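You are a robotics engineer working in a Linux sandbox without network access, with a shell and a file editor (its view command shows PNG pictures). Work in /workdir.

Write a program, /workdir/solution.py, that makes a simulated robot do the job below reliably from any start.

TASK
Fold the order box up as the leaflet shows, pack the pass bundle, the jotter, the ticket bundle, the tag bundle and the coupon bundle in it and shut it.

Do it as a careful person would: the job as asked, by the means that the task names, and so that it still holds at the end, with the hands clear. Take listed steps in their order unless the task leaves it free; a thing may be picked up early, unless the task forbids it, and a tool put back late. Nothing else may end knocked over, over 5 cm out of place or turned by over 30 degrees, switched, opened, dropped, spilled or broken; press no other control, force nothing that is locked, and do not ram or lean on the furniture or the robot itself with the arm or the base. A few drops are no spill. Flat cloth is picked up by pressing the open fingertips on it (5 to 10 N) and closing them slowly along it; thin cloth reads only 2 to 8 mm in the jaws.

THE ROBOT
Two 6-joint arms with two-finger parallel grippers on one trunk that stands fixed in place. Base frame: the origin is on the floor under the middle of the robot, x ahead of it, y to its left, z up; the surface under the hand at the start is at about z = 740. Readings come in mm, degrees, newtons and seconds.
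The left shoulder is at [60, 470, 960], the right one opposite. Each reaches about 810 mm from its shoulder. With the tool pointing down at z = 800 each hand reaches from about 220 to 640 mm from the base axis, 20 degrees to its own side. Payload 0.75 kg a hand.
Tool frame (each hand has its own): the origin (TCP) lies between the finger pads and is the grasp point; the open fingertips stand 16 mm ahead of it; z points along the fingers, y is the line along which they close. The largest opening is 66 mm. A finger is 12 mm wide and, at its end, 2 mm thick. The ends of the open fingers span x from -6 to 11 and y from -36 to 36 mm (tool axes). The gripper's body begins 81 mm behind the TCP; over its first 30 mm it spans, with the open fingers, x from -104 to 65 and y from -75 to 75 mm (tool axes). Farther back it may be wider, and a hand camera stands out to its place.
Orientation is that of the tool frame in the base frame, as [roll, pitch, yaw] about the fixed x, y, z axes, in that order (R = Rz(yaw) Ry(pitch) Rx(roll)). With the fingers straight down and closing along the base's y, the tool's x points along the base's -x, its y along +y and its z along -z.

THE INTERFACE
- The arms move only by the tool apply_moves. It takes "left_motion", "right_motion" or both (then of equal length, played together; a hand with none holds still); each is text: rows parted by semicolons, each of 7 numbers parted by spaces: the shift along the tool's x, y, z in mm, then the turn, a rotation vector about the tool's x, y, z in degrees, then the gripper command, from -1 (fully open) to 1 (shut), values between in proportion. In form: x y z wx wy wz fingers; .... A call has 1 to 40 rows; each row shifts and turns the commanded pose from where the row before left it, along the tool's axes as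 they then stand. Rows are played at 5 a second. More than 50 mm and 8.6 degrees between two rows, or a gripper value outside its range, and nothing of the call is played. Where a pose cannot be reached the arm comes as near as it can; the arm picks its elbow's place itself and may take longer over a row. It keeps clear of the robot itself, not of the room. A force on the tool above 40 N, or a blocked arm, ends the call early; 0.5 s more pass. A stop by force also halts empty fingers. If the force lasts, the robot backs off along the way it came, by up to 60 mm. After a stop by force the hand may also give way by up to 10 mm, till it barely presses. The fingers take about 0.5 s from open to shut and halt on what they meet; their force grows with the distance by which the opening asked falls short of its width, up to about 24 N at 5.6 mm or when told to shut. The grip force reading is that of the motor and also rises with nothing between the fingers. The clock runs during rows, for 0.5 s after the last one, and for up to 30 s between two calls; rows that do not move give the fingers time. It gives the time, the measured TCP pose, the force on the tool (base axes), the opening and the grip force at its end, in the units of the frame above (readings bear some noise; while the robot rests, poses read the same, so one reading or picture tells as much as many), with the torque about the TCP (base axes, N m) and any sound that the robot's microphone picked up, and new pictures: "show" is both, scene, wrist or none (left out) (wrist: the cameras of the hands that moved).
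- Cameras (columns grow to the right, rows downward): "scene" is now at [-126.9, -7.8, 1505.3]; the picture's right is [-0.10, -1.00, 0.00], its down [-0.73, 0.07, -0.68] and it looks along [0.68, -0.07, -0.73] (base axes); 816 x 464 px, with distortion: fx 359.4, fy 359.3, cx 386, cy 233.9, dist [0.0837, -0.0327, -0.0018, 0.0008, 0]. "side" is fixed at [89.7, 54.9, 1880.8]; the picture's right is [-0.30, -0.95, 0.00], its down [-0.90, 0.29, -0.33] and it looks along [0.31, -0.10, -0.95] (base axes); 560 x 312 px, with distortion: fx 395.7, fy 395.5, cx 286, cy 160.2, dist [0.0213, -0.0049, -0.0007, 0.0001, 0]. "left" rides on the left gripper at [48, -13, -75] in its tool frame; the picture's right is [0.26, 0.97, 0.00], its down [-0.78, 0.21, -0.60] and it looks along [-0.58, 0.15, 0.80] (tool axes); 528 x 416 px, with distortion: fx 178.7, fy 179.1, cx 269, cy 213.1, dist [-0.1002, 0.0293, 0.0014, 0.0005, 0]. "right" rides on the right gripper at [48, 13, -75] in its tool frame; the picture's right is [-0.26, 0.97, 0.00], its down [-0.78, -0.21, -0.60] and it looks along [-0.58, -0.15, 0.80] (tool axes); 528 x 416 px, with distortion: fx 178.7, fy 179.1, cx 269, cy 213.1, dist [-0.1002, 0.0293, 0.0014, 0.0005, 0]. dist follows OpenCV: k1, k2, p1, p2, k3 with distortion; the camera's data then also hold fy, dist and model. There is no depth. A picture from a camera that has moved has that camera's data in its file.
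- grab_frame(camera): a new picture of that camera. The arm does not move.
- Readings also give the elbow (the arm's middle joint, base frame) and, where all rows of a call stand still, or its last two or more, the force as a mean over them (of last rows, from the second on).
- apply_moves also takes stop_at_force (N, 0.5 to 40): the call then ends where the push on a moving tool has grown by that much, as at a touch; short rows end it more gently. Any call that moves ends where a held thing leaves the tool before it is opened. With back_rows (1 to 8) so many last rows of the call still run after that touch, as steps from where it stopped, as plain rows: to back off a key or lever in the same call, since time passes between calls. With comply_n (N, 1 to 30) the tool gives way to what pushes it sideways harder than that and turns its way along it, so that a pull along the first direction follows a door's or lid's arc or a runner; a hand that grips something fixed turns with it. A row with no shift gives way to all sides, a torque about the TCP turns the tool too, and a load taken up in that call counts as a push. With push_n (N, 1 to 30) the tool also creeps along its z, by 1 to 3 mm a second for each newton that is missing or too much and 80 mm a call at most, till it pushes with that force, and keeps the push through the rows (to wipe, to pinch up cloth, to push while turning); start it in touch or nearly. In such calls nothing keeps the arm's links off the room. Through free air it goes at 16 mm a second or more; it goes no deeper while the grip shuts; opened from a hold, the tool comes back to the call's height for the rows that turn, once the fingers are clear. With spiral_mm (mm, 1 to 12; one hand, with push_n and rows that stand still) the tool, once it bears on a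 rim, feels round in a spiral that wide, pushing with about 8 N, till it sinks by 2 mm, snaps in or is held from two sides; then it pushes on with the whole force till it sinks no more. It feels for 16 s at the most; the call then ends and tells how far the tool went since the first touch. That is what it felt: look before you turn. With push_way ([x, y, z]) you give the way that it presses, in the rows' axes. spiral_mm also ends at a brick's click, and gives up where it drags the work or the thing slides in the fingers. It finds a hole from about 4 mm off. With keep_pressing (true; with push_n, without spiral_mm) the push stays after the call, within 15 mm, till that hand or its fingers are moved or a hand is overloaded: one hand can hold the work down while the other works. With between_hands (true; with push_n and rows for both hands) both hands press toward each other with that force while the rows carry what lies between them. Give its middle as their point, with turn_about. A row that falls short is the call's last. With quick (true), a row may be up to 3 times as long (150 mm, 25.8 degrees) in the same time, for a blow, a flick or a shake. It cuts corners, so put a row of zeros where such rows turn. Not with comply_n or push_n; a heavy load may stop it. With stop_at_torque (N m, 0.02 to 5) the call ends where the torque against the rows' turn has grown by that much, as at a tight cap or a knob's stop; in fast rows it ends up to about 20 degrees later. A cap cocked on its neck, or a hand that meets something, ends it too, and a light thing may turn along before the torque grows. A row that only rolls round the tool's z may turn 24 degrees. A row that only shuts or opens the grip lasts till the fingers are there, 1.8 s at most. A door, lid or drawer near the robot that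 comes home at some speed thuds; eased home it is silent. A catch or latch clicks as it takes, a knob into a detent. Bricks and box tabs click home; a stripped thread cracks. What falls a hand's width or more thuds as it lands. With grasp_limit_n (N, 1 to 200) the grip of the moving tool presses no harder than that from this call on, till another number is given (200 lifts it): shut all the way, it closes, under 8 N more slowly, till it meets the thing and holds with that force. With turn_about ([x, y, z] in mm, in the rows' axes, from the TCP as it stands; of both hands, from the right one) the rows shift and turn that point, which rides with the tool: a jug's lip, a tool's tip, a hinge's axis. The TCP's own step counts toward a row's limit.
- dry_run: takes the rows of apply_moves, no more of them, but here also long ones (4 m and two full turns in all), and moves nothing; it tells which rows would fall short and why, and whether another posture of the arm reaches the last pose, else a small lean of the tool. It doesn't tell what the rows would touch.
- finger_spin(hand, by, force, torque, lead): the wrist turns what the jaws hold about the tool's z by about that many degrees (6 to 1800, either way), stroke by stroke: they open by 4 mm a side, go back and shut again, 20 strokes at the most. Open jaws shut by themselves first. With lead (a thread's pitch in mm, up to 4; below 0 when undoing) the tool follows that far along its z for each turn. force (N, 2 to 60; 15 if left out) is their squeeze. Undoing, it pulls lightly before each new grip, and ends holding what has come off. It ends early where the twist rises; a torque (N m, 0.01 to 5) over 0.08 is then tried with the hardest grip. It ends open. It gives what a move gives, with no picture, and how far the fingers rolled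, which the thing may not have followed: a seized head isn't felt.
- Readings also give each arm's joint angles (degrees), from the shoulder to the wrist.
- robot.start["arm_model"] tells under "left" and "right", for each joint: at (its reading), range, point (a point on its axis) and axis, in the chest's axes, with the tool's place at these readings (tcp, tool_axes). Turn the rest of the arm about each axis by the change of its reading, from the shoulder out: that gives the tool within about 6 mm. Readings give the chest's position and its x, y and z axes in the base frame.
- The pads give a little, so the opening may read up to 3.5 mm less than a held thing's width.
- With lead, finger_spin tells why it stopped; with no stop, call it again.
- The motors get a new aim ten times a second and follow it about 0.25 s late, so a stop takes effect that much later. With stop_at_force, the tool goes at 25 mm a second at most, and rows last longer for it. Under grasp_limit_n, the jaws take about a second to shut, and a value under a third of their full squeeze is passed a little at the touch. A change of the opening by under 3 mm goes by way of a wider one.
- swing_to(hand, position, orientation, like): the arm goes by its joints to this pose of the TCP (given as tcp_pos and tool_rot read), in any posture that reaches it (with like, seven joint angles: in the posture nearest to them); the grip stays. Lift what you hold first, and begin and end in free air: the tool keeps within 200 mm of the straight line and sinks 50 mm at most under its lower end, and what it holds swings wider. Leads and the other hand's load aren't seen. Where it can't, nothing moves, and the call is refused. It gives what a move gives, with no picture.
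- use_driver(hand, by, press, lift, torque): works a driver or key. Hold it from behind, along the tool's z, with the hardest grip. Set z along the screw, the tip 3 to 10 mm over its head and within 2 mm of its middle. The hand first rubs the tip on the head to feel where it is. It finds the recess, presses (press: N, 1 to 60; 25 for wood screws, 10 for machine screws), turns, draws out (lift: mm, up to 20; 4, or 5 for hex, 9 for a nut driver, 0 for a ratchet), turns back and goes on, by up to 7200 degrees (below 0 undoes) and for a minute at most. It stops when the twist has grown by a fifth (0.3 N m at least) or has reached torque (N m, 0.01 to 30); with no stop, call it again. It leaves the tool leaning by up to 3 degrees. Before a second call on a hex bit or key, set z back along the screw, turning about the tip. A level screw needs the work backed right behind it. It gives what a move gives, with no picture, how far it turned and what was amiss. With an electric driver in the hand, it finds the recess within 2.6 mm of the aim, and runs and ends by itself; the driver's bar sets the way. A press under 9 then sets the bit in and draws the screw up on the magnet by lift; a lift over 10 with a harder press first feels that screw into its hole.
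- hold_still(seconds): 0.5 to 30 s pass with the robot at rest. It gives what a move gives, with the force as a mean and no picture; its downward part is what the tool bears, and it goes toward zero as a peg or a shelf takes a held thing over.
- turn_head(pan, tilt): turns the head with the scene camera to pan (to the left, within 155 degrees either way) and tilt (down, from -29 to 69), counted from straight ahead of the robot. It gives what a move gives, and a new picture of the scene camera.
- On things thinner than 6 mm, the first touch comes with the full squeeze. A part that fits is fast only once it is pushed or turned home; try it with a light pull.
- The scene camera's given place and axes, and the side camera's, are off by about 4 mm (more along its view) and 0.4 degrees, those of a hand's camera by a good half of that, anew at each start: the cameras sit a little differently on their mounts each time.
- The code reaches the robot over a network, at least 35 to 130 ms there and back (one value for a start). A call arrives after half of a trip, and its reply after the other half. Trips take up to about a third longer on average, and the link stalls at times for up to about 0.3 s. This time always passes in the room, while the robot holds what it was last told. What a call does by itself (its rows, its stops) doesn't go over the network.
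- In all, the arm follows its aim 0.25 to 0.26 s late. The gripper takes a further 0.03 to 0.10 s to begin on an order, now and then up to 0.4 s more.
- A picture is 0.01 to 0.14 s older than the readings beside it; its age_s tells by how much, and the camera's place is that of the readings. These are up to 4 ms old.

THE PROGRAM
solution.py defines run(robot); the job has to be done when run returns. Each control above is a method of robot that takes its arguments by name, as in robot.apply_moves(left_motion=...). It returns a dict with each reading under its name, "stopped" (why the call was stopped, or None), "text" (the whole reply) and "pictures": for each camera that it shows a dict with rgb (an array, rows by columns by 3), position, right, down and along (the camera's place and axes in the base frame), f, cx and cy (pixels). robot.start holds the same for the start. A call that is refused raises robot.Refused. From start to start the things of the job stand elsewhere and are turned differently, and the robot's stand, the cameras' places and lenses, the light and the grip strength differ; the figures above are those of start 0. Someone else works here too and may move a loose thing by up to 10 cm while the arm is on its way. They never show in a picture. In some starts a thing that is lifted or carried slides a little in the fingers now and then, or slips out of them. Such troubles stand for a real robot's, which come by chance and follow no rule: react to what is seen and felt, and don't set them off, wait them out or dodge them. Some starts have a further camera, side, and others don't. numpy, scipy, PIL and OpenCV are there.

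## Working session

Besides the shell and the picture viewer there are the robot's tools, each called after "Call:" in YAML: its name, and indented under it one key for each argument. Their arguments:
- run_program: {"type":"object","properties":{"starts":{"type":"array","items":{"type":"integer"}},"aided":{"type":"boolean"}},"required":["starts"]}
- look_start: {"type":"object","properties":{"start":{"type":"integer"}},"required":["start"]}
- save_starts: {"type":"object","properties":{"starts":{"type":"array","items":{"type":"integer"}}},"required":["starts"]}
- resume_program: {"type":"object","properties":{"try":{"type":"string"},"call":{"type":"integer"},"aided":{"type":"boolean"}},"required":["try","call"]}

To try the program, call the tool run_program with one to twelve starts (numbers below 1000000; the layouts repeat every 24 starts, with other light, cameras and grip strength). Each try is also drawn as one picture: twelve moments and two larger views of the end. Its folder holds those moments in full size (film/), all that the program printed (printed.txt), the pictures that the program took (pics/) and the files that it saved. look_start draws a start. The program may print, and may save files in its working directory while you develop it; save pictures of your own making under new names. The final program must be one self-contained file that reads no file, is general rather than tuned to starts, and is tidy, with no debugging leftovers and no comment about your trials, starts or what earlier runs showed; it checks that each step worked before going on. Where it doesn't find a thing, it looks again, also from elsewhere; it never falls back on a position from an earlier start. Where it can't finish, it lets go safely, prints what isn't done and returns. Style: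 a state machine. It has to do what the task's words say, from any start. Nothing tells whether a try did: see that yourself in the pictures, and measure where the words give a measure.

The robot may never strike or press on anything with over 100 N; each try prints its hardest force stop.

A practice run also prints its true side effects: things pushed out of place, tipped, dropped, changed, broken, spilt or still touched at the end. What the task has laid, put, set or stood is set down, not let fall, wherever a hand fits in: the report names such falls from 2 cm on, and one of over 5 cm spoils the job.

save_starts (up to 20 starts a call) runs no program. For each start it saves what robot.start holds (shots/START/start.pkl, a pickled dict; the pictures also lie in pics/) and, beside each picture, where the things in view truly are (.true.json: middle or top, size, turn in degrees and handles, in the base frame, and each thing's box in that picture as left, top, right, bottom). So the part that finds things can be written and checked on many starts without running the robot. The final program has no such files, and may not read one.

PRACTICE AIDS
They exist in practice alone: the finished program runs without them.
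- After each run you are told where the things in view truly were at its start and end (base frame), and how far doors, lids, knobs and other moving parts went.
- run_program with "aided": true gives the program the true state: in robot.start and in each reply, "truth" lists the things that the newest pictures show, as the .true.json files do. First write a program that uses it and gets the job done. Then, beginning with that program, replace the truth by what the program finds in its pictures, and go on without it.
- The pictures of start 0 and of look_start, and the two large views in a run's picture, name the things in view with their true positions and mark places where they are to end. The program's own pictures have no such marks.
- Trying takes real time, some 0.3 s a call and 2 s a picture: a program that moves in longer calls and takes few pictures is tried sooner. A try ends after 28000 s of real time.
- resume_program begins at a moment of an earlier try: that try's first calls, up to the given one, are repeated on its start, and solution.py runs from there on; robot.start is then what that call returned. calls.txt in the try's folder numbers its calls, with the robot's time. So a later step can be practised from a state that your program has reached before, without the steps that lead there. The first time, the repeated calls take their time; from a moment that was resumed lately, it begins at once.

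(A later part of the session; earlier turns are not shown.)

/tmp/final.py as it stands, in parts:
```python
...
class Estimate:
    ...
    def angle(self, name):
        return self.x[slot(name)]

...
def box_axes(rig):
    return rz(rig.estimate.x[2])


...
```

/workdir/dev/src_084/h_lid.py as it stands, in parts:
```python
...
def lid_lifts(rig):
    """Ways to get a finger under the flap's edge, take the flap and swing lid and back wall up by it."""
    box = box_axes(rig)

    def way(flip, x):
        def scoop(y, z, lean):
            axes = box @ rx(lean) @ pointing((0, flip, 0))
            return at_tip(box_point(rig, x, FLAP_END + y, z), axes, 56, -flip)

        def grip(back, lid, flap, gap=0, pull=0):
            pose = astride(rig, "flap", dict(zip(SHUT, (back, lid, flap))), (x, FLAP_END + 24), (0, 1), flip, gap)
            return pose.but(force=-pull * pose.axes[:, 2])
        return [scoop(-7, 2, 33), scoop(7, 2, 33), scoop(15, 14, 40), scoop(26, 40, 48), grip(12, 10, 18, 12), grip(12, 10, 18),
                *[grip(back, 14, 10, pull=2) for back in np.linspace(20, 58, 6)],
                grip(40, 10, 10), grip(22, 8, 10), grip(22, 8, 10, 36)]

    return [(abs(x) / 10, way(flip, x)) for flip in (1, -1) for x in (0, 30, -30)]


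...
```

View /workdir/pics/m.png

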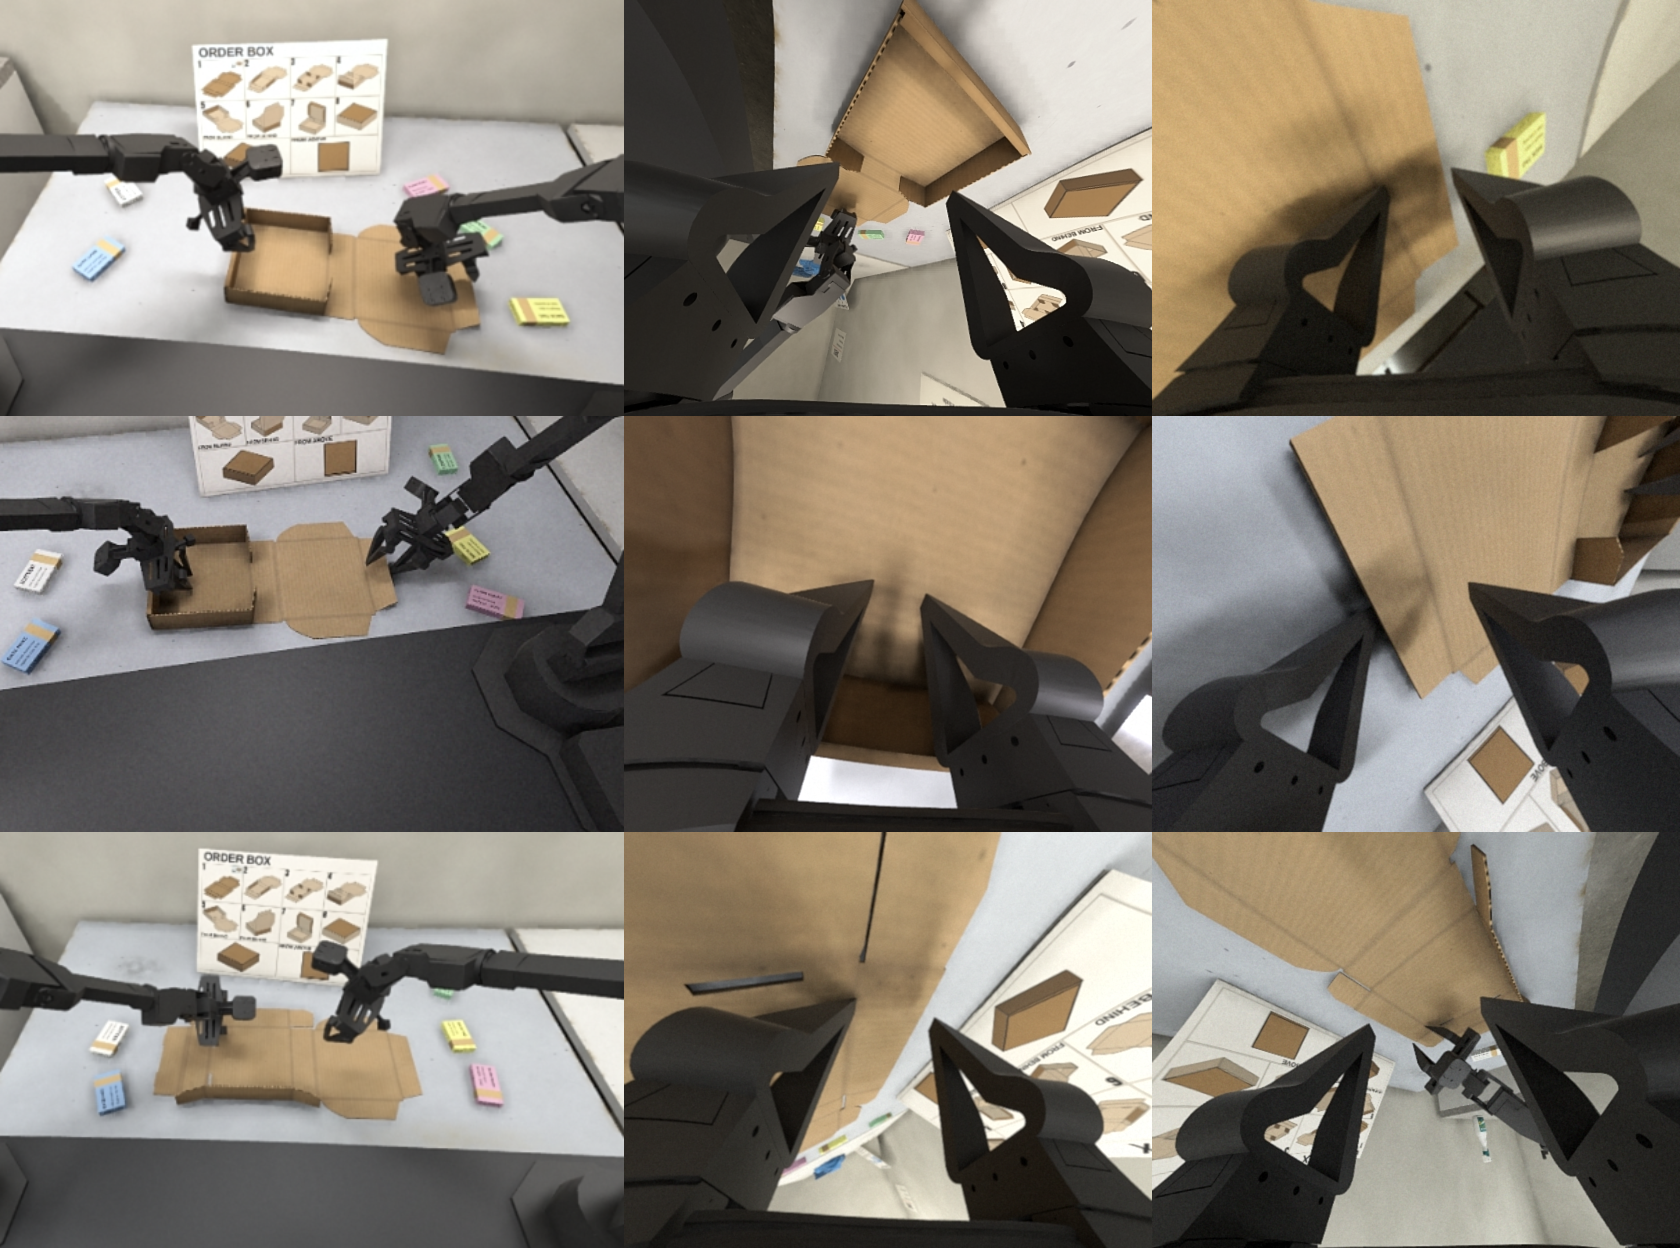

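```bash
cd /workdir && python3 - <<'EOF'
def edit(p,*pairs):
    s=open(p).read()
    for a,b in pairs:
        assert s.count(a)==1,a
        s=s.replace(a,b)
    open(p,'w').write(s)
edit('src/h_lid.py',
('''    box = box_axes(rig)

    def way(flip, x):
        def scoop''','''    box, low = box_axes(rig), np.clip(0.3 * rig.estimate.angle("flap"), 2, 4.5)

    def way(flip, x):
        def scoop'''),
('''        return [scoop(-7, 2, 33), scoop(7, 2, 33), scoop(15, 14, 40), scoop(26, 40, 48), grip(12, 10, 18, 12), grip(12, 10, 18),
                *[grip(back, 14, 10, pull=2) for back in np.linspace(20, 58, 6)],
''','''        return [scoop(-7, low, 33), scoop(7, low, 33), scoop(15, 14, 40), scoop(26, 40, 48),
                grip(12, 10, 18, 12), grip(12, 10, 18), *[grip(back, 14, 10, pull=2) for back in np.linspace(20, 58, 6)],
'''))
EOF
python3 dev/final.py && python3 dev/lint.py solution.py | grep -v "method? Job"; awk 'length>125{print FILENAME": "FNR": "length}' solution.py; sed -n '/^def draw_aside/,/^def take_bundle/p' solution.py; sed -n 1,30p solution.py
```

```text
2079 lines
unused globals []
unused attrs set()
longest line 130 over 125: 6
solution.py: 1092: 128
solution.py: 1391: 130
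solution.py: 1673: 127
solution.py: 1678: 130
solution.py: 1886: 127
solution.py: 1891: 129
def draw_aside(rig, bundle, target):
    """Press the fingertips on a bundle that lies where it cannot be gripped and draw it to where it can."""
    hand = "left" if bundle.place[1] > 0 else "right"
    top = vec(*bundle.place[:2], TABLE + bundle.floor + BUNDLE_HEIGHT)
    things = np.vstack([card_spheres(rig.estimate.frames())[:, :2]]
                       + [other.points() for other in rig.bundles.values() if other.name != bundle.name])

    def worth(shift):
        way = [Bundle(bundle.name, bundle.place + shift * t, bundle.floor) for t in (0.3, 0.6, 1)]
        room = min(step.distance(things) for step in way)
        remoteness = np.linalg.norm(way[-1].place[:2] - (400, 400 * SIDE_OF[hand]))
        return max(transfers(rig, way[-1], target)[1], -25) + 2 * min(room, 10) - remoteness / 8

    def way(lean, swivel):
        direction = heading(hand, top) + swivel
        start = resting_on(top + rz(direction) @ vec(6, 0, 0), leaning(direction, lean), 14, 9)
        drag = start.force + 5 * unit(shift)
        return lean / 5 + abs(swivel) / 15, [start, start.but(force=drag), start.but(shift, force=drag)]

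    shift = max((rz(angle) @ vec(length, 0, 0) for angle in range(0, 360, 30) for length in (40, 75)), key=worth)
    ways = [way(lean, swivel) for lean in (0, 15, 30, 40) for swivel in (0, 20, -20, 35, -35, 50, -50)]
    score, poses = ranked(rig.estimate, hand, ways, vacant=bundle.place)[0]
    if score < -18:
        raise Cramped("the %s hand cannot get at the %s" % (hand, bundle.name))
    seen = look_closely(rig, hand, bundle, looking(hand, top, 220, 20, heading(hand, top)))
    if not seen:
        return
    if np.linalg.norm((seen.place - bundle.place)[:2]) > 15:
        rig.bundles[bundle.name] = seen
        return
    poses = [pose.but((seen.place - bundle.place) * (1, 1, 0)) for pose in poses]
    travel(rig, {hand: hover(poses[0], 20)}, 60)
    height = feel_down(rig, hand, poses[0])
    rig.move({hand: [pose.but(UP * height) for pose in poses]}, speed=10)
    rig.move({hand: [hover(poses[-1], 0), hover(poses[-1], 30)]}, speed=10)


def take_bundle(rig, hand, bundle, grip):
"""Fold the order box up, pack the five bundles in it and shut it.

A model of the box (its place and fourteen creases) is fitted to the camera pictures, together with
the errors of the arms and cameras. A state machine (Job) works through the stages: it brings the box
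to where the hands can reach it, does one step, looks at the result and repeats the step if need be.
"""
import re
from collections import Counter, namedtuple
from itertools import product

import cv2
import numpy as np
from scipy.fft import irfft2, next_fast_len, rfft2
from scipy.ndimage import map_coordinates
from scipy.spatial.distance import cdist
from scipy.spatial.transform import Rotation

# ---------------------------------------------------------------- geometry
# Lengths are in mm, angles in degrees, forces in newtons.

HANDS = ("left", "right")
TABLE = 740.0
RAD = np.pi / 180


def vec(*values):
    return np.array(values, float)


def unit(v):
```

Call:
run_program:
  starts: [100,101,102,103,104,105,106,107,108,109,110,111]

```text
start 100: the program ran to its end; ended at 999 s after 478 calls; force stops 0; side effects: none; picture: runs/092_start100/film.png
truly, at the start (base frame, mm): order box middle [473.0, -9.0, 741.0], turned 177.0 degrees; pass bundle middle [288.0, 448.0, 748.0], turned -90.0 degrees; order box inside top [473.0, -11.0, 743.0], turned 177.0 degrees; jotter middle [497.0, 366.0, 748.0], turned -81.0 degrees; ticket bundle middle [301.0, -449.0, 748.0], turned 152.0 degrees; tag bundle middle [449.0, -498.0, 748.0], turned 118.0 degrees; coupon bundle middle [287.0, -366.0, 748.0], turned 179.0 degrees; order box right front ear middle [358.0, 115.0, 741.0], turned to -0.0 degrees (shut 90.0, open 0.0); order box right side middle [351.0, -2.0, 741.0], turned to 0.0 degrees (shut 90.0, open 0.0); order box front wall middle [479.0, 108.0, 741.0], turned to -0.0 degrees (shut 90.0, open 0.0); order box wall top middle [481.0, 137.0, 741.0], turned to -0.0 degrees (shut 90.0, open 0.0); order box inner wall middle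 [483.0, 165.0, 741.0], turned to -0.0 degrees (shut 90.0, open 0.0); order box right back ear middle [345.0, -119.0, 741.0], turned to 0.0 degrees (shut 90.0, open 0.0); order box right lid wing middle [349.0, -235.0, 741.0], turned to 0.0 degrees (shut 90.0, open 0.0); order box back wall middle [467.0, -126.0, 741.0], turned to -0.0 degrees (shut 90.0, open 0.0); order box lid middle [461.0, -238.0, 741.0], turned to 0.0 degrees (shut 90.0, open 0.0)
truly, at the end (base frame, mm): order box middle [412.0, 8.0, 741.0], turned -174.0 degrees; pass bundle middle [450.0, 31.0, 751.0], turned 95.0 degrees; order box inside top [412.0, 6.0, 743.0], turned -174.0 degrees; jotter middle [450.0, 29.0, 767.0], turned 97.0 degrees; ticket bundle middle [366.0, 21.0, 751.0], turned 96.0 degrees; tag bundle middle [368.0, 20.0, 767.0], turned 96.0 degrees; coupon bundle middle [412.0, -52.0, 751.0], turned 7.0 degrees; order box wall top middle [402.0, 96.0, 792.0], turned to 94.9 degrees (shut 90.0, open 0.0); order box front wall middle [402.0, 99.0, 767.0], turned to 89.5 degrees (shut 90.0, open 0.0); order box right front ear middle [335.0, 88.0, 767.0], turned to 89.6 degrees (shut 90.0, open 0.0); order box right back ear middle [353.0, -88.0, 767.0], turned to 89.5 degrees (shut 90.0, open 0.0); order box inner wall middle [403.0, 92.0, 767.0], turned to 84.3 degrees (shut 90.0, open 0.0); order box lid flap middle [403.0, 87.0, 765.0], turned to 85.2 degrees (shut 90.0, open 0.0); order box left front ear middle [469.0, 102.0, 767.0], turned to 89.6 degrees (shut 90.0, open 0.0); order box back wall middle [421.0, -85.0, 767.0], turned to 87.6 degrees (shut 90.0, open 0.0)
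truly, parts that move: order box right front ear turns from 90 (shut) to 0 (open) degrees: -0 at the start, -39.7 to 147.3 on the way, 89.6 at the end; order box right side turns from 90 (shut) to 0 (open) degrees: 0 at the start, 0 to 151.3 on the way, 89.8 at the end; order box front wall turns from 90 (shut) to 0 (open) degrees: -0 at the start, -0.2 to 90.6 on the way, 89.5 at the end; order box wall top turns from 90 (shut) to 0 (open) degrees: -0 at the start, -0 to 123.6 on the way, 94.9 at the end; order box inner wall turns from 90 (shut) to 0 (open) degrees: -0 at the start, -1.4 to 108.3 on the way, 84.3 at the end; order box right back ear turns from 90 (shut) to 0 (open) degrees: 0 at the start, -40.1 to 138.8 on the way, 89.5 at the end; order box right lid wing turns from 90 (shut) to 0 (open) degrees: 0 at the start, 0 to 150.6 on the way, 88 at the end; order box back wall turns from 90 (shut) to 0 (open) degrees: -0 at the start, -0.3 to 90.5 on the way, 87.6 at the end

start 101: the program ran to its end; ended at 1088 s after 524 calls; force stops 0; side effects: none; picture: runs/092_start101/film.png
truly, at the start (base frame, mm): order box middle [351.0, 1.0, 741.0], turned -146.0 degrees; pass bundle middle [375.0, 290.0, 748.0], turned -29.0 degrees; order box inside top [352.0, -1.0, 743.0], turned -146.0 degrees; jotter middle [501.0, 418.0, 748.0], turned -65.0 degrees; ticket bundle middle [554.0, -429.0, 748.0], turned -176.0 degrees; tag bundle middle [611.0, -322.0, 748.0], turned 127.0 degrees; coupon bundle middle [311.0, -352.0, 748.0], turned 102.0 degrees; order box front wall middle [286.0, 98.0, 741.0], turned to -0.0 degrees (shut 90.0, open 0.0); order box wall top middle [270.0, 122.0, 741.0], turned to -0.0 degrees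 (shut 90.0, open 0.0); order box left front ear middle [388.0, 166.0, 741.0], turned to -0.0 degrees (shut 90.0, open 0.0); order box left side middle [453.0, 68.0, 741.0], turned to 0.0 degrees (shut 90.0, open 0.0); order box inner wall middle [255.0, 146.0, 741.0], turned to -0.0 degrees (shut 90.0, open 0.0); order box right lid wing middle [387.0, -255.0, 741.0], turned to 0.0 degrees (shut 90.0, open 0.0); order box right back ear middle [315.0, -164.0, 741.0], turned to 0.0 degrees (shut 90.0, open 0.0); order box right front ear middle [185.0, 31.0, 741.0], turned to -0.0 degrees (shut 90.0, open 0.0); order box right side middle [250.0, -67.0, 741.0], turned to 0.0 degrees (shut 90.0, open 0.0)
truly, at the end (base frame, mm): order box middle [412.0, 9.0, 741.0], turned -174.0 degrees; pass bundle middle [450.0, 30.0, 751.0], turned -84.0 degrees; order box inside top [412.0, 7.0, 743.0], turned -174.0 degrees; jotter middle [449.0, 33.0, 767.0], turned 96.0 degrees; ticket bundle middle [367.0, 22.0, 751.0], turned 96.0 degrees; tag bundle middle [367.0, 23.0, 767.0], turned 95.0 degrees; coupon bundle middle [414.0, -52.0, 751.0], turned -175.0 degrees; order box wall top middle [403.0, 97.0, 792.0], turned to 94.8 degrees (shut 90.0, open 0.0); order box front wall middle [402.0, 100.0, 767.0], turned to 89.5 degrees (shut 90.0, open 0.0); order box right front ear middle [336.0, 90.0, 767.0], turned to 89.6 degrees (shut 90.0, open 0.0); order box inner wall middle [403.0, 93.0, 767.0], turned to 84.4 degrees (shut 90.0, open 0.0); order box right back ear middle [353.0, -86.0, 767.0], turned to 89.5 degrees (shut 90.0, open 0.0); order box lid flap middle [403.0, 89.0, 765.0], turned to 85.2 degrees (shut 90.0, open 0.0); order box left front ear middle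 [470.0, 104.0, 767.0], turned to 89.6 degrees (shut 90.0, open 0.0); order box back wall middle [421.0, -83.0, 767.0], turned to 87.6 degrees (shut 90.0, open 0.0)
truly, parts that move: order box front wall turns from 90 (shut) to 0 (open) degrees: -0 at the start, -0.2 to 90.6 on the way, 89.5 at the end; order box wall top turns from 90 (shut) to 0 (open) degrees: -0 at the start, -0 to 124.1 on the way, 94.8 at the end; order box left front ear turns from 90 (shut) to 0 (open) degrees: -0 at the start, -64.4 to 143.9 on the way, 89.6 at the end; order box left side turns from 90 (shut) to 0 (open) degrees: 0 at the start, 0 to 156.6 on the way, 89.8 at the end; order box inner wall turns from 90 (shut) to 0 (open) degrees: -0 at the start, -0.7 to 106.4 on the way, 84.4 at the end; order box right lid wing turns from 90 (shut) to 0 (open) degrees: 0 at the start, 0 to 150.6 on the way, 88 at the end; order box right back ear turns from 90 (shut) to 0 (open) degrees: 0 at the start, -51.8 to 139.6 on the way, 89.5 at the end; order box right front ear turns from 90 (shut) to 0 (open) degrees: -0 at the start, -51.4 to 148.1 on the way, 89.6 at the end

start 102: the program ran to its end; ended at 1006 s after 506 calls; force stops 0; side effects: none; picture: runs/092_start102/film.png
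truly, at the start (base frame, mm): order box middle [417.0, 192.0, 741.0], turned 154.0 degrees; pass bundle middle [350.0, 456.0, 748.0], turned 51.0 degrees; order box inside top [417.0, 190.0, 743.0], turned 154.0 degrees; jotter middle [517.0, 429.0, 748.0], turned 168.0 degrees; ticket bundle middle [469.0, -415.0, 748.0], turned -30.0 degrees; tag bundle middle [267.0, -333.0, 748.0], turned -48.0 degrees; coupon bundle middle [407.0, -212.0, 748.0], turned 78.0 degrees; order box lid flap middle [267.0, -110.0, 741.0], turned to 0.0 degrees (shut 90.0, open 0.0); order box left lid wing middle [414.0, -66.0, 741.0], turned to 0.0 degrees (shut 90.0, open 0.0); order box lid middle [315.0, -13.0, 741.0], turned to 0.0 degrees (shut 90.0, open 0.0); order box right side middle [308.0, 246.0, 741.0], turned to 0.0 degrees (shut 90.0, open 0.0); order box back wall middle [365.0, 87.0, 741.0], turned to -0.0 degrees (shut 90.0, open 0.0); order box right back ear middle [256.0, 142.0, 741.0], turned to 0.0 degrees (shut 90.0, open 0.0); order box front wall middle [470.0, 297.0, 741.0], turned to -0.0 degrees (shut 90.0, open 0.0); order box right front ear middle [360.0, 351.0, 741.0], turned to -0.0 degrees (shut 90.0, open 0.0); order box right lid wing middle [214.0, 33.0, 741.0], turned to 0.0 degrees (shut 90.0, open 0.0)
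truly, at the end (base frame, mm): order box middle [417.0, 14.0, 741.0], turned -173.0 degrees; pass bundle middle [457.0, 40.0, 751.0], turned -83.0 degrees; order box inside top [417.0, 12.0, 743.0], turned -173.0 degrees; jotter middle [458.0, 34.0, 767.0], turned 97.0 degrees; ticket bundle middle [372.0, 25.0, 751.0], turned -84.0 degrees; tag bundle middle [370.0, 32.0, 767.0], turned -83.0 degrees; coupon bundle middle [419.0, -46.0, 751.0], turned 7.0 degrees; order box wall top middle [406.0, 102.0, 792.0], turned to 94.9 degrees (shut 90.0, open 0.0); order box front wall middle [406.0, 105.0, 767.0], turned to 89.5 degrees (shut 90.0, open 0.0); order box right front ear middle [340.0, 94.0, 767.0], turned to 89.6 degrees (shut 90.0, open 0.0); order box inner wall middle [407.0, 98.0, 767.0], turned to 84.3 degrees (shut 90.0, open 0.0); order box lid flap middle [407.0, 93.0, 765.0], turned to 85.2 degrees (shut 90.0, open 0.0); order box right back ear middle [359.0, -82.0, 767.0], turned to 89.5 degrees (shut 90.0, open 0.0); order box left front ear middle [473.0, 109.0, 767.0], turned to 89.6 degrees (shut 90.0, open 0.0); order box back wall middle [427.0, -78.0, 767.0], turned to 87.6 degrees (shut 90.0, open 0.0)
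truly, parts that move: order box lid flap turns from 90 (shut) to 0 (open) degrees: 0 at the start, -33.9 to 101.2 on the way, 85.2 at the end; order box left lid wing turns from 90 (shut) to 0 (open) degrees: 0 at the start, -0.4 to 151.7 on the way, 88.6 at the end; order box lid turns from 90 (shut) to 0 (open) degrees: 0 at the start, -0.5 to 94.5 on the way, 94.5 at the end; order box right side turns from 90 (shut) to 0 (open) degrees: 0 at the start, 0 to 154.4 on the way, 89.8 at the end; order box back wall turns from 90 (shut) to 0 (open) degrees: -0 at the start, -0.1 to 90.5 on the way, 87.6 at the end; order box right back ear turns from 90 (shut) to 0 (open) degrees: 0 at the start, -57.9 to 141.3 on the way, 89.5 at the end; order box front wall turns from 90 (shut) to 0 (open) degrees: -0 at the start, -0.2 to 90.6 on the way, 89.5 at the end; order box right front ear turns from 90 (shut) to 0 (open) degrees: -0 at the start, -58 to 147.3 on the way, 89.6 at the end

start 103: the program ran to its end; ended at 1090 s after 535 calls; force stops 1, the hardest at 40 N; side effects: none; picture: runs/092_start103/film.png
truly, at the start (base frame, mm): order box middle [388.0, 69.0, 741.0], turned -161.0 degrees; pass bundle middle [326.0, 441.0, 748.0], turned -39.0 degrees; order box inside top [389.0, 67.0, 743.0], turned -161.0 degrees; jotter middle [283.0, 308.0, 748.0], turned 119.0 degrees; ticket bundle middle [255.0, -315.0, 748.0], turned -77.0 degrees; tag bundle middle [542.0, -436.0, 748.0], turned -45.0 degrees; coupon bundle middle [386.0, -413.0, 748.0], turned -86.0 degrees; order box right lid wing middle [357.0, -188.0, 741.0], turned to 0.0 degrees (shut 90.0, open 0.0); order box right side middle [273.0, 29.0, 741.0],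 turned to 0.0 degrees (shut 90.0, open 0.0); order box front wall middle [350.0, 180.0, 741.0], turned to -0.0 degrees (shut 90.0, open 0.0); order box lid middle [462.0, -148.0, 741.0], turned to 0.0 degrees (shut 90.0, open 0.0); order box right front ear middle [235.0, 141.0, 741.0], turned to -0.0 degrees (shut 90.0, open 0.0); order box wall top middle [341.0, 207.0, 741.0], turned to -0.0 degrees (shut 90.0, open 0.0); order box lid flap middle [497.0, -250.0, 741.0], turned to 0.0 degrees (shut 90.0, open 0.0); order box right back ear middle [310.0, -81.0, 741.0], turned to 0.0 degrees (shut 90.0, open 0.0); order box back wall middle [426.0, -42.0, 741.0], turned to -0.0 degrees (shut 90.0, open 0.0)
truly, at the end (base frame, mm): order box middle [415.0, 13.0, 741.0], turned -173.0 degrees; pass bundle middle [451.0, 35.0, 751.0], turned -83.0 degrees; order box inside top [415.0, 11.0, 743.0], turned -173.0 degrees; jotter middle [451.0, 32.0, 767.0], turned 99.0 degrees; ticket bundle middle [370.0, 26.0, 751.0], turned -82.0 degrees; coupon bundle middle [420.0, -48.0, 751.0], turned 8.0 degrees; order box wall top middle [403.0, 101.0, 792.0], turned to 94.9 degrees (shut 90.0, open 0.0); order box front wall middle [403.0, 104.0, 767.0], turned to 89.5 degrees (shut 90.0, open 0.0); order box right front ear middle [336.0, 92.0, 767.0], turned to 89.6 degrees (shut 90.0, open 0.0); order box inner wall middle [404.0, 97.0, 767.0], turned to 84.3 degrees (shut 90.0, open 0.0); order box right back ear middle [358.0, -83.0, 767.0], turned to 89.5 degrees (shut 90.0, open 0.0); order box lid flap middle [404.0, 93.0, 765.0], turned to 85.2 degrees (shut 90.0, open 0.0); order box left front ear middle [470.0, 109.0, 767.0], turned to 89.6 degrees (shut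 90.0, open 0.0); order box back wall middle [426.0, -79.0, 767.0], turned to 87.6 degrees (shut 90.0, open 0.0)
truly, parts that move: order box right lid wing turns from 90 (shut) to 0 (open) degrees: 0 at the start, 0 to 149.7 on the way, 88 at the end; order box right side turns from 90 (shut) to 0 (open) degrees: 0 at the start, 0 to 152 on the way, 89.8 at the end; order box front wall turns from 90 (shut) to 0 (open) degrees: -0 at the start, -0.2 to 90.7 on the way, 89.5 at the end; order box lid turns from 90 (shut) to 0 (open) degrees: 0 at the start, -0.2 to 94.5 on the way, 94.5 at the end; order box right front ear turns from 90 (shut) to 0 (open) degrees: -0 at the start, -42.8 to 146.5 on the way, 89.6 at the end; order box wall top turns from 90 (shut) to 0 (open) degrees: -0 at the start, -0 to 124.7 on the way, 94.9 at the end; order box lid flap turns from 90 (shut) to 0 (open) degrees: 0 at the start, -43 to 96.5 on the way, 85.2 at the end; order box right back ear turns from 90 (shut) to 0 (open) degrees: 0 at the start, -43.2 to 140.3 on the way, 89.5 at the end

start 104: the program ran to its end; ended at 1023 s after 499 calls; force stops 0; side effects: none; picture: runs/092_start104/film.png
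truly, at the start (base frame, mm): order box middle [322.0, -22.0, 741.0], turned -177.0 degrees; pass bundle middle [350.0, 387.0, 748.0], turned -53.0 degrees; order box inside top [322.0, -24.0, 743.0], turned -177.0 degrees; jotter middle [378.0, 275.0, 748.0], turned -89.0 degrees; ticket bundle middle [681.0, -368.0, 748.0], turned -26.0 degrees; tag bundle middle [304.0, -474.0, 748.0], turned 176.0 degrees; coupon bundle middle [548.0, -436.0, 748.0], turned 103.0 degrees; order box lid middle [334.0, -251.0, 741.0], turned to 0.0 degrees (shut 90.0, open 0.0); order box back wall middle [328.0, -139.0, 741.0], turned to -0.0 degrees (shut 90.0, open 0.0); order box left lid wing middle [446.0, -249.0, 741.0], turned to 0.0 degrees (shut 90.0, open 0.0); order box front wall middle [316.0, 95.0, 741.0], turned to -0.0 degrees (shut 90.0, open 0.0); order box wall top middle [314.0, 124.0, 741.0], turned to -0.0 degrees (shut 90.0, open 0.0); order box right lid wing middle [223.0, -260.0, 741.0], turned to 0.0 degrees (shut 90.0, open 0.0); order box right front ear middle [194.0, 89.0, 741.0], turned to -0.0 degrees (shut 90.0, open 0.0); order box lid flap middle [340.0, -358.0, 741.0], turned to 0.0 degrees (shut 90.0, open 0.0); order box left back ear middle [450.0, -132.0, 741.0], turned to 0.0 degrees (shut 90.0, open 0.0)
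truly, at the end (base frame, mm): order box middle [402.0, 9.0, 741.0], turned -174.0 degrees; pass bundle middle [440.0, 31.0, 751.0], turned -85.0 degrees; order box inside top [402.0, 8.0, 743.0], turned -174.0 degrees; jotter middle [444.0, 26.0, 767.0], turned -84.0 degrees; ticket bundle middle [357.0, 25.0, 751.0], turned -83.0 degrees; tag bundle middle [357.0, 27.0, 767.0], turned 98.0 degrees; coupon bundle middle [406.0, -50.0, 751.0], turned 5.0 degrees; order box wall top middle [392.0, 97.0, 792.0], turned to 94.8 degrees (shut 90.0, open 0.0); order box front wall middle [392.0, 101.0, 767.0], turned to 89.5 degrees (shut 90.0, open 0.0); order box right front ear middle [325.0, 90.0, 767.0], turned to 89.6 degrees (shut 90.0, open 0.0); order box inner wall middle [393.0, 94.0, 767.0], turned to 84.3 degrees (shut 90.0, open 0.0); order box right back ear middle [345.0, -86.0, 767.0], turned to 89.5 degrees (shut 90.0, open 0.0); order box lid flap middle [393.0, 89.0, 765.0], turned to 85.2 degrees (shut 90.0, open 0.0); order box left front ear middle [459.0, 105.0, 767.0], turned to 89.6 degrees (shut 90.0, open 0.0); order box back wall middle [413.0, -83.0, 767.0], turned to 87.6 degrees (shut 90.0, open 0.0)
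truly, parts that move: order box lid turns from 90 (shut) to 0 (open) degrees: 0 at the start, -0.2 to 94.5 on the way, 94.5 at the end; order box back wall turns from 90 (shut) to 0 (open) degrees: -0 at the start, -0.5 to 90.5 on the way, 87.6 at the end; order box left lid wing turns from 90 (shut) to 0 (open) degrees: 0 at the start, 0 to 151.4 on the way, 89 at the end; order box front wall turns from 90 (shut) to 0 (open) degrees: -0 at the start, -0.2 to 90.7 on the way, 89.5 at the end; order box wall top turns from 90 (shut) to 0 (open) degrees: -0 at the start, -0 to 126 on the way, 94.8 at the end; order box right lid wing turns from 90 (shut) to 0 (open) degrees: 0 at the start, -0.4 to 149.3 on the way, 88 at the end; order box right front ear turns from 90 (shut) to 0 (open) degrees: -0 at the start, -66 to 147.4 on the way, 89.6 at the end; order box lid flap turns from 90 (shut) to 0 (open) degrees: 0 at the start, -36.5 to 100.8 on the way, 85.2 at the end

start 105: the program ran to its end; ended at 1106 s after 541 calls; force stops 1, the hardest at 40 N; side effects: none; picture: runs/092_start105/film.png
truly, at the start (base frame, mm): order box middle [379.0, 79.0, 741.0], turned -161.0 degrees; pass bundle middle [345.0, 397.0, 748.0], turned 38.0 degrees; order box inside top [380.0, 78.0, 743.0], turned -161.0 degrees; jotter middle [472.0, 413.0, 748.0], turned 24.0 degrees; ticket bundle middle [321.0, -290.0, 748.0], turned 169.0 degrees; tag bundle middle [460.0, -398.0, 748.0], turned 91.0 degrees; coupon bundle middle [645.0, -343.0, 748.0], turned 11.0 degrees; order box front wall middle [341.0, 190.0, 741.0], turned to -0.0 degrees (shut 90.0, open 0.0); order box right side middle [264.0, 39.0, 741.0], turned to 0.0 degrees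 (shut 90.0, open 0.0); order box right lid wing middle [350.0, -177.0, 741.0], turned to 0.0 degrees (shut 90.0, open 0.0); order box right back ear middle [303.0, -71.0, 741.0], turned to 0.0 degrees (shut 90.0, open 0.0); order box wall top middle [331.0, 217.0, 741.0], turned to -0.0 degrees (shut 90.0, open 0.0); order box right front ear middle [226.0, 150.0, 741.0], turned to -0.0 degrees (shut 90.0, open 0.0); order box inner wall middle [322.0, 244.0, 741.0], turned to -0.0 degrees (shut 90.0, open 0.0); order box back wall middle [418.0, -32.0, 741.0], turned to -0.0 degrees (shut 90.0, open 0.0); order box left side middle [495.0, 119.0, 741.0], turned to 0.0 degrees (shut 90.0, open 0.0)
truly, at the end (base frame, mm): order box middle [411.0, 6.0, 741.0], turned -174.0 degrees; pass bundle middle [448.0, 27.0, 751.0], turned -84.0 degrees; order box inside top [412.0, 4.0, 743.0], turned -174.0 degrees; jotter middle [450.0, 27.0, 767.0], turned -85.0 degrees; ticket bundle middle [365.0, 18.0, 751.0], turned 97.0 degrees; tag bundle middle [366.0, 23.0, 767.0], turned -82.0 degrees; coupon bundle middle [412.0, -55.0, 751.0], turned -174.0 degrees; order box wall top middle [402.0, 94.0, 792.0], turned to 94.8 degrees (shut 90.0, open 0.0); order box front wall middle [402.0, 97.0, 767.0], turned to 89.5 degrees (shut 90.0, open 0.0); order box right back ear middle [353.0, -90.0, 767.0], turned to 89.5 degrees (shut 90.0, open 0.0); order box inner wall middle [402.0, 90.0, 767.0], turned to 84.4 degrees (shut 90.0, open 0.0); order box lid flap middle [403.0, 85.0, 765.0], turned to 85.1 degrees (shut 90.0, open 0.0); order box back wall middle [421.0, -87.0, 767.0], turned to 87.6 degrees (shut 90.0, open 0.0); order box left front ear middle [469.0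, 101.0, 767.0], turned to 89.6 degrees (shut 90.0, open 0.0)
truly, parts that move: order box front wall turns from 90 (shut) to 0 (open) degrees: -0 at the start, -0.2 to 90.6 on the way, 89.5 at the end; order box right side turns from 90 (shut) to 0 (open) degrees: 0 at the start, 0 to 157.2 on the way, 89.8 at the end; order box right lid wing turns from 90 (shut) to 0 (open) degrees: 0 at the start, 0 to 150.9 on the way, 88 at the end; order box right back ear turns from 90 (shut) to 0 (open) degrees: 0 at the start, -67.2 to 139.5 on the way, 89.5 at the end; order box wall top turns from 90 (shut) to 0 (open) degrees: -0 at the start, -0 to 123.7 on the way, 94.8 at the end; order box right front ear turns from 90 (shut) to 0 (open) degrees: -0 at the start, -65.9 to 147.4 on the way, 89.6 at the end; order box inner wall turns from 90 (shut) to 0 (open) degrees: -0 at the start, -0.5 to 108.9 on the way, 84.4 at the end; order box back wall turns from 90 (shut) to 0 (open) degrees: -0 at the start, -0.2 to 90.5 on the way, 87.6 at the end

start 106: the program ran to its end; ended at 848 s after 445 calls; force stops 0; side effects: none; picture: runs/092_start106/film.png
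truly, at the start (base frame, mm): order box middle [430.0, 64.0, 741.0], turned 155.0 degrees; pass bundle middle [371.0, 379.0, 748.0], turned 158.0 degrees; order box inside top [429.0, 62.0, 743.0], turned 155.0 degrees; jotter middle [592.0, 468.0, 748.0], turned -93.0 degrees; ticket bundle middle [301.0, -394.0, 748.0], turned -92.0 degrees; tag bundle middle [417.0, -356.0, 748.0], turned 109.0 degrees; coupon bundle middle [580.0, -182.0, 748.0], turned 176.0 degrees; order box lid middle [334.0, -145.0, 741.0], turned to 0.0 degrees (shut 90.0, open 0.0); order box back wall middle [381.0, -43.0, 741.0], turned to -0.0 degrees (shut 90.0, open 0.0); order box right lid wing middle [231.0, -101.0, 741.0], turned to 0.0 degrees (shut 90.0, open 0.0); order box left lid wing middle [435.0, -194.0, 741.0], turned to 0.0 degrees (shut 90.0, open 0.0); order box right back ear middle [270.0, 8.0, 741.0], turned to 0.0 degrees (shut 90.0, open 0.0); order box lid flap middle [289.0, -242.0, 741.0], turned to 0.0 degrees (shut 90.0, open 0.0); order box left back ear middle [492.0, -93.0, 741.0], turned to 0.0 degrees (shut 90.0, open 0.0); order box right side middle [319.0, 115.0, 741.0], turned to 0.0 degrees (shut 90.0, open 0.0); order box right front ear middle [368.0, 221.0, 741.0], turned to -0.0 degrees (shut 90.0, open 0.0)
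truly, at the end (base frame, mm): order box middle [397.0, 10.0, 741.0], turned 175.0 degrees; pass bundle middle [371.0, 379.0, 748.0], turned 158.0 degrees; order box inside top [397.0, 8.0, 743.0], turned 175.0 degrees; jotter middle [592.0, 468.0, 748.0], turned -93.0 degrees; ticket bundle middle [331.0, -430.0, 748.0], turned -173.0 degrees; tag bundle middle [447.0, -430.0, 748.0], turned -175.0 degrees; coupon bundle middle [555.0, -369.0, 748.0], turned 57.0 degrees; order box lid flap middle [387.0, -109.0, 958.0], turned to 13.8 degrees (shut 90.0, open 0.0); order box lid middle [386.0, -121.0, 851.0], turned to 66.2 degrees (shut 90.0, open 0.0); order box right lid wing middle [275.0, -112.0, 855.0], turned to 0.4 degrees (shut 90.0, open 0.0); order box left lid wing middle [498.0, -130.0, 855.0], turned to 0.4 degrees (shut 90.0, open 0.0); order box wall top middle [404.0, 98.0, 793.0], turned to 87.2 degrees (shut 90.0, open 0.0); order box right front ear middle [337.0, 104.0, 768.0], turned to 89.6 degrees (shut 90.0, open 0.0); order box front wall middle [404.0, 102.0, 767.0], turned to 89.4 degrees (shut 90.0, open 0.0); order box inner wall middle [404.0, 95.0, 768.0], turned to 92.0 degrees (shut 90.0, open 0.0); order box back wall middle [388.0, -104.0, 753.0], turned to 27.3 degrees (shut 90.0, open 0.0)
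truly, parts that move: order box lid turns from 90 (shut) to 0 (open) degrees: 0 at the start, -0.1 to 112.6 on the way, 66.2 at the end; order box back wall turns from 90 (shut) to 0 (open) degrees: -0 at the start, -0.1 to 35.4 on the way, 27.3 at the end; order box right lid wing turns from 90 (shut) to 0 (open) degrees: 0 at the start, 0 to 0.5 on the way, 0.4 at the end; order box left lid wing turns from 90 (shut) to 0 (open) degrees: 0 at the start, 0 to 0.5 on the way, 0.4 at the end; order box right back ear turns from 90 (shut) to 0 (open) degrees: 0 at the start, -56.4 to 137.3 on the way, 82.7 at the end; order box lid flap turns from 90 (shut) to 0 (open) degrees: 0 at the start, 0 to 40.3 on the way, 13.8 at the end; order box left back ear turns from 90 (shut) to 0 (open) degrees: 0 at the start, -56.7 to 145.7 on the way, 85 at the end; order box right side turns from 90 (shut) to 0 (open) degrees: 0 at the start, 0 to 153.9 on the way, 89 at the end
Not done: raise the back wall; turn in the near wing; turn in the far wing; turn in the lid's flap; pack the pass bundle; pack the jotter; pack the ticket bundle; pack the tag bundle; pack the coupon bundle; shut the lid | last trouble: the box is not to be seen as it should be

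start 107: the program ran to its end; ended at 1105 s after 567 calls; force stops 0; side effects: none; picture: runs/092_start107/film.png
truly, at the start (base frame, mm): order box middle [415.0, 85.0, 741.0], turned 150.0 degrees; pass bundle middle [355.0, 373.0, 748.0], turned -15.0 degrees; order box inside top [414.0, 84.0, 743.0], turned 150.0 degrees; jotter middle [650.0, 256.0, 748.0], turned -171.0 degrees; ticket bundle middle [308.0, -334.0, 748.0], turned -156.0 degrees; tag bundle middle [460.0, -380.0, 748.0], turned 5.0 degrees; coupon bundle middle [571.0, -178.0, 748.0], turned -86.0 degrees; order box right side middle [309.0, 147.0, 741.0], turned to 0.0 degrees (shut 90.0, open 0.0); order box lid middle [299.0, -113.0, 741.0], turned to 0.0 degrees (shut 90.0, open 0.0); order box right front ear middle [369.0, 248.0, 741.0], turned to -0.0 degrees (shut 90.0, open 0.0); order box left lid wing middle [394.0, -172.0, 741.0], turned to 0.0 degrees (shut 90.0, open 0.0); order box lid flap middle [245.0, -206.0, 741.0], turned to 0.0 degrees (shut 90.0, open 0.0); order box right back ear middle [250.0, 46.0, 741.0], turned to 0.0 degrees (shut 90.0, open 0.0); order box front wall middle [474.0, 186.0, 741.0], turned to -0.0 degrees (shut 90.0, open 0.0); order box back wall middle [355.0, -16.0, 741.0], turned to -0.0 degrees (shut 90.0, open 0.0); order box right lid wing middle [201.0, -59.0, 741.0], turned to 0.0 degrees (shut 90.0, open 0.0)
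truly, at the end (base frame, mm): order box middle [407.0, 11.0, 741.0], turned -174.0 degrees; pass bundle middle [445.0, 33.0, 751.0], turned -84.0 degrees; order box inside top [407.0, 9.0, 743.0], turned -174.0 degrees; jotter middle [444.0, 33.0, 767.0], turned -85.0 degrees; ticket bundle middle [363.0, 23.0, 751.0], turned 97.0 degrees; tag bundle middle [362.0, 24.0, 767.0], turned -83.0 degrees; coupon bundle middle [407.0, -49.0, 751.0], turned -174.0 degrees; order box wall top middle [398.0, 99.0, 792.0], turned to 94.9 degrees (shut 90.0, open 0.0); order box front wall middle [397.0, 102.0, 767.0], turned to 89.5 degrees (shut 90.0, open 0.0); order box inner wall middle [398.0, 95.0, 767.0], turned to 85.2 degrees (shut 90.0, open 0.0); order box lid flap middle [399.0, 91.0, 765.0], turned to 84.1 degrees (shut 90.0, open 0.0); order box right back ear middle [349.0, -85.0, 767.0], turned to 89.5 degrees (shut 90.0, open 0.0); order box left front ear middle [465.0, 106.0, 767.0], turned to 89.6 degrees (shut 90.0, open 0.0); order box back wall middle [417.0, -82.0, 767.0], turned to 87.7 degrees (shut 90.0, open 0.0)
truly, parts that move: order box right side turns from 90 (shut) to 0 (open) degrees: 0 at the start, 0 to 150.4 on the way, 89.8 at the end; order box lid turns from 90 (shut) to 0 (open) degrees: 0 at the start, -0.1 to 94.5 on the way, 94.5 at the end; order box right front ear turns from 90 (shut) to 0 (open) degrees: -0 at the start, -43.7 to 145.7 on the way, 89.6 at the end; order box left lid wing turns from 90 (shut) to 0 (open) degrees: 0 at the start, 0 to 151.2 on the way, 88.7 at the end; order box lid flap turns from 90 (shut) to 0 (open) degrees: 0 at the start, -34.6 to 103.2 on the way, 84.1 at the end; order box right back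 ear turns from 90 (shut) to 0 (open) degrees: 0 at the start, -43.7 to 138.4 on the way, 89.5 at the end; order box front wall turns from 90 (shut) to 0 (open) degrees: -0 at the start, -0.2 to 90.6 on the way, 89.5 at the end; order box back wall turns from 90 (shut) to 0 (open) degrees: -0 at the start, -0.3 to 90.5 on the way, 87.7 at the end

start 108: the program ran to its end; ended at 993 s after 491 calls; force stops 0; side effects: none; picture: runs/092_start108/film.png
truly, at the start (base frame, mm): order box middle [379.0, 168.0, 741.0], turned 154.0 degrees; pass bundle middle [282.0, 460.0, 748.0], turned 99.0 degrees; order box inside top [378.0, 166.0, 743.0], turned 154.0 degrees; jotter middle [580.0, 442.0, 748.0], turned 8.0 degrees; ticket bundle middle [511.0, -430.0, 748.0], turned -154.0 degrees; tag bundle middle [340.0, -268.0, 748.0], turned 52.0 degrees; coupon bundle middle [364.0, -401.0, 748.0], turned -44.0 degrees; order box left lid wing middle [379.0, -90.0, 741.0], turned to 0.0 degrees (shut 90.0, open 0.0); order box lid middle [279.0, -39.0, 741.0], turned to 0.0 degrees (shut 90.0, open 0.0); order box lid flap middle [232.0, -136.0, 741.0], turned to 0.0 degrees (shut 90.0, open 0.0); order box left back ear middle [438.0, 10.0, 741.0], turned to 0.0 degrees (shut 90.0, open 0.0); order box back wall middle [328.0, 62.0, 741.0], turned to -0.0 degrees (shut 90.0, open 0.0); order box right side middle [269.0, 221.0, 741.0], turned to 0.0 degrees (shut 90.0, open 0.0); order box right back ear middle [218.0, 116.0, 741.0], turned to 0.0 degrees (shut 90.0, open 0.0); order box right lid wing middle [177.0, 7.0, 741.0], turned to 0.0 degrees (shut 90.0, open 0.0); order box front wall middle [430.0, 273.0, 741.0], turned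 to -0.0 degrees (shut 90.0, open 0.0)
truly, at the end (base frame, mm): order box middle [407.0, 11.0, 741.0], turned -174.0 degrees; pass bundle middle [445.0, 32.0, 751.0], turned -85.0 degrees; order box inside top [407.0, 9.0, 743.0], turned -174.0 degrees; jotter middle [443.0, 32.0, 767.0], turned -84.0 degrees; ticket bundle middle [365.0, 26.0, 751.0], turned 96.0 degrees; tag bundle middle [362.0, 26.0, 767.0], turned -85.0 degrees; coupon bundle middle [404.0, -48.0, 751.0], turned -173.0 degrees; order box wall top middle [399.0, 99.0, 792.0], turned to 94.8 degrees (shut 90.0, open 0.0); order box front wall middle [398.0, 102.0, 767.0], turned to 89.5 degrees (shut 90.0, open 0.0); order box inner wall middle [399.0, 95.0, 767.0], turned to 84.4 degrees (shut 90.0, open 0.0); order box lid flap middle [399.0, 90.0, 765.0], turned to 85.2 degrees (shut 90.0, open 0.0); order box right back ear middle [348.0, -84.0, 767.0], turned to 89.5 degrees (shut 90.0, open 0.0); order box left front ear middle [466.0, 105.0, 767.0], turned to 89.6 degrees (shut 90.0, open 0.0); order box back wall middle [416.0, -82.0, 767.0], turned to 87.6 degrees (shut 90.0, open 0.0)
truly, parts that move: order box left lid wing turns from 90 (shut) to 0 (open) degrees: 0 at the start, 0 to 150.7 on the way, 88 at the end; order box lid turns from 90 (shut) to 0 (open) degrees: 0 at the start, -0.2 to 94.5 on the way, 94.5 at the end; order box lid flap turns from 90 (shut) to 0 (open) degrees: 0 at the start, -31 to 99.5 on the way, 85.2 at the end; order box left back ear turns from 90 (shut) to 0 (open) degrees: 0 at the start, -30.6 to 145.9 on the way, 85.5 at the end; order box back wall turns from 90 (shut) to 0 (open) degrees: -0 at the start, -0.1 to 90.5 on the way, 87.6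 at the end; order box right side turns from 90 (shut) to 0 (open) degrees: 0 at the start, 0 to 155.3 on the way, 89.8 at the end; order box right back ear turns from 90 (shut) to 0 (open) degrees: 0 at the start, -59.7 to 140.3 on the way, 89.5 at the end; order box right lid wing turns from 90 (shut) to 0 (open) degrees: 0 at the start, 0 to 149.1 on the way, 88 at the end

start 109: the program ran to its end; ended at 1105 s after 533 calls; force stops 1, the hardest at 40 N; side effects: none; picture: runs/092_start109/film.png
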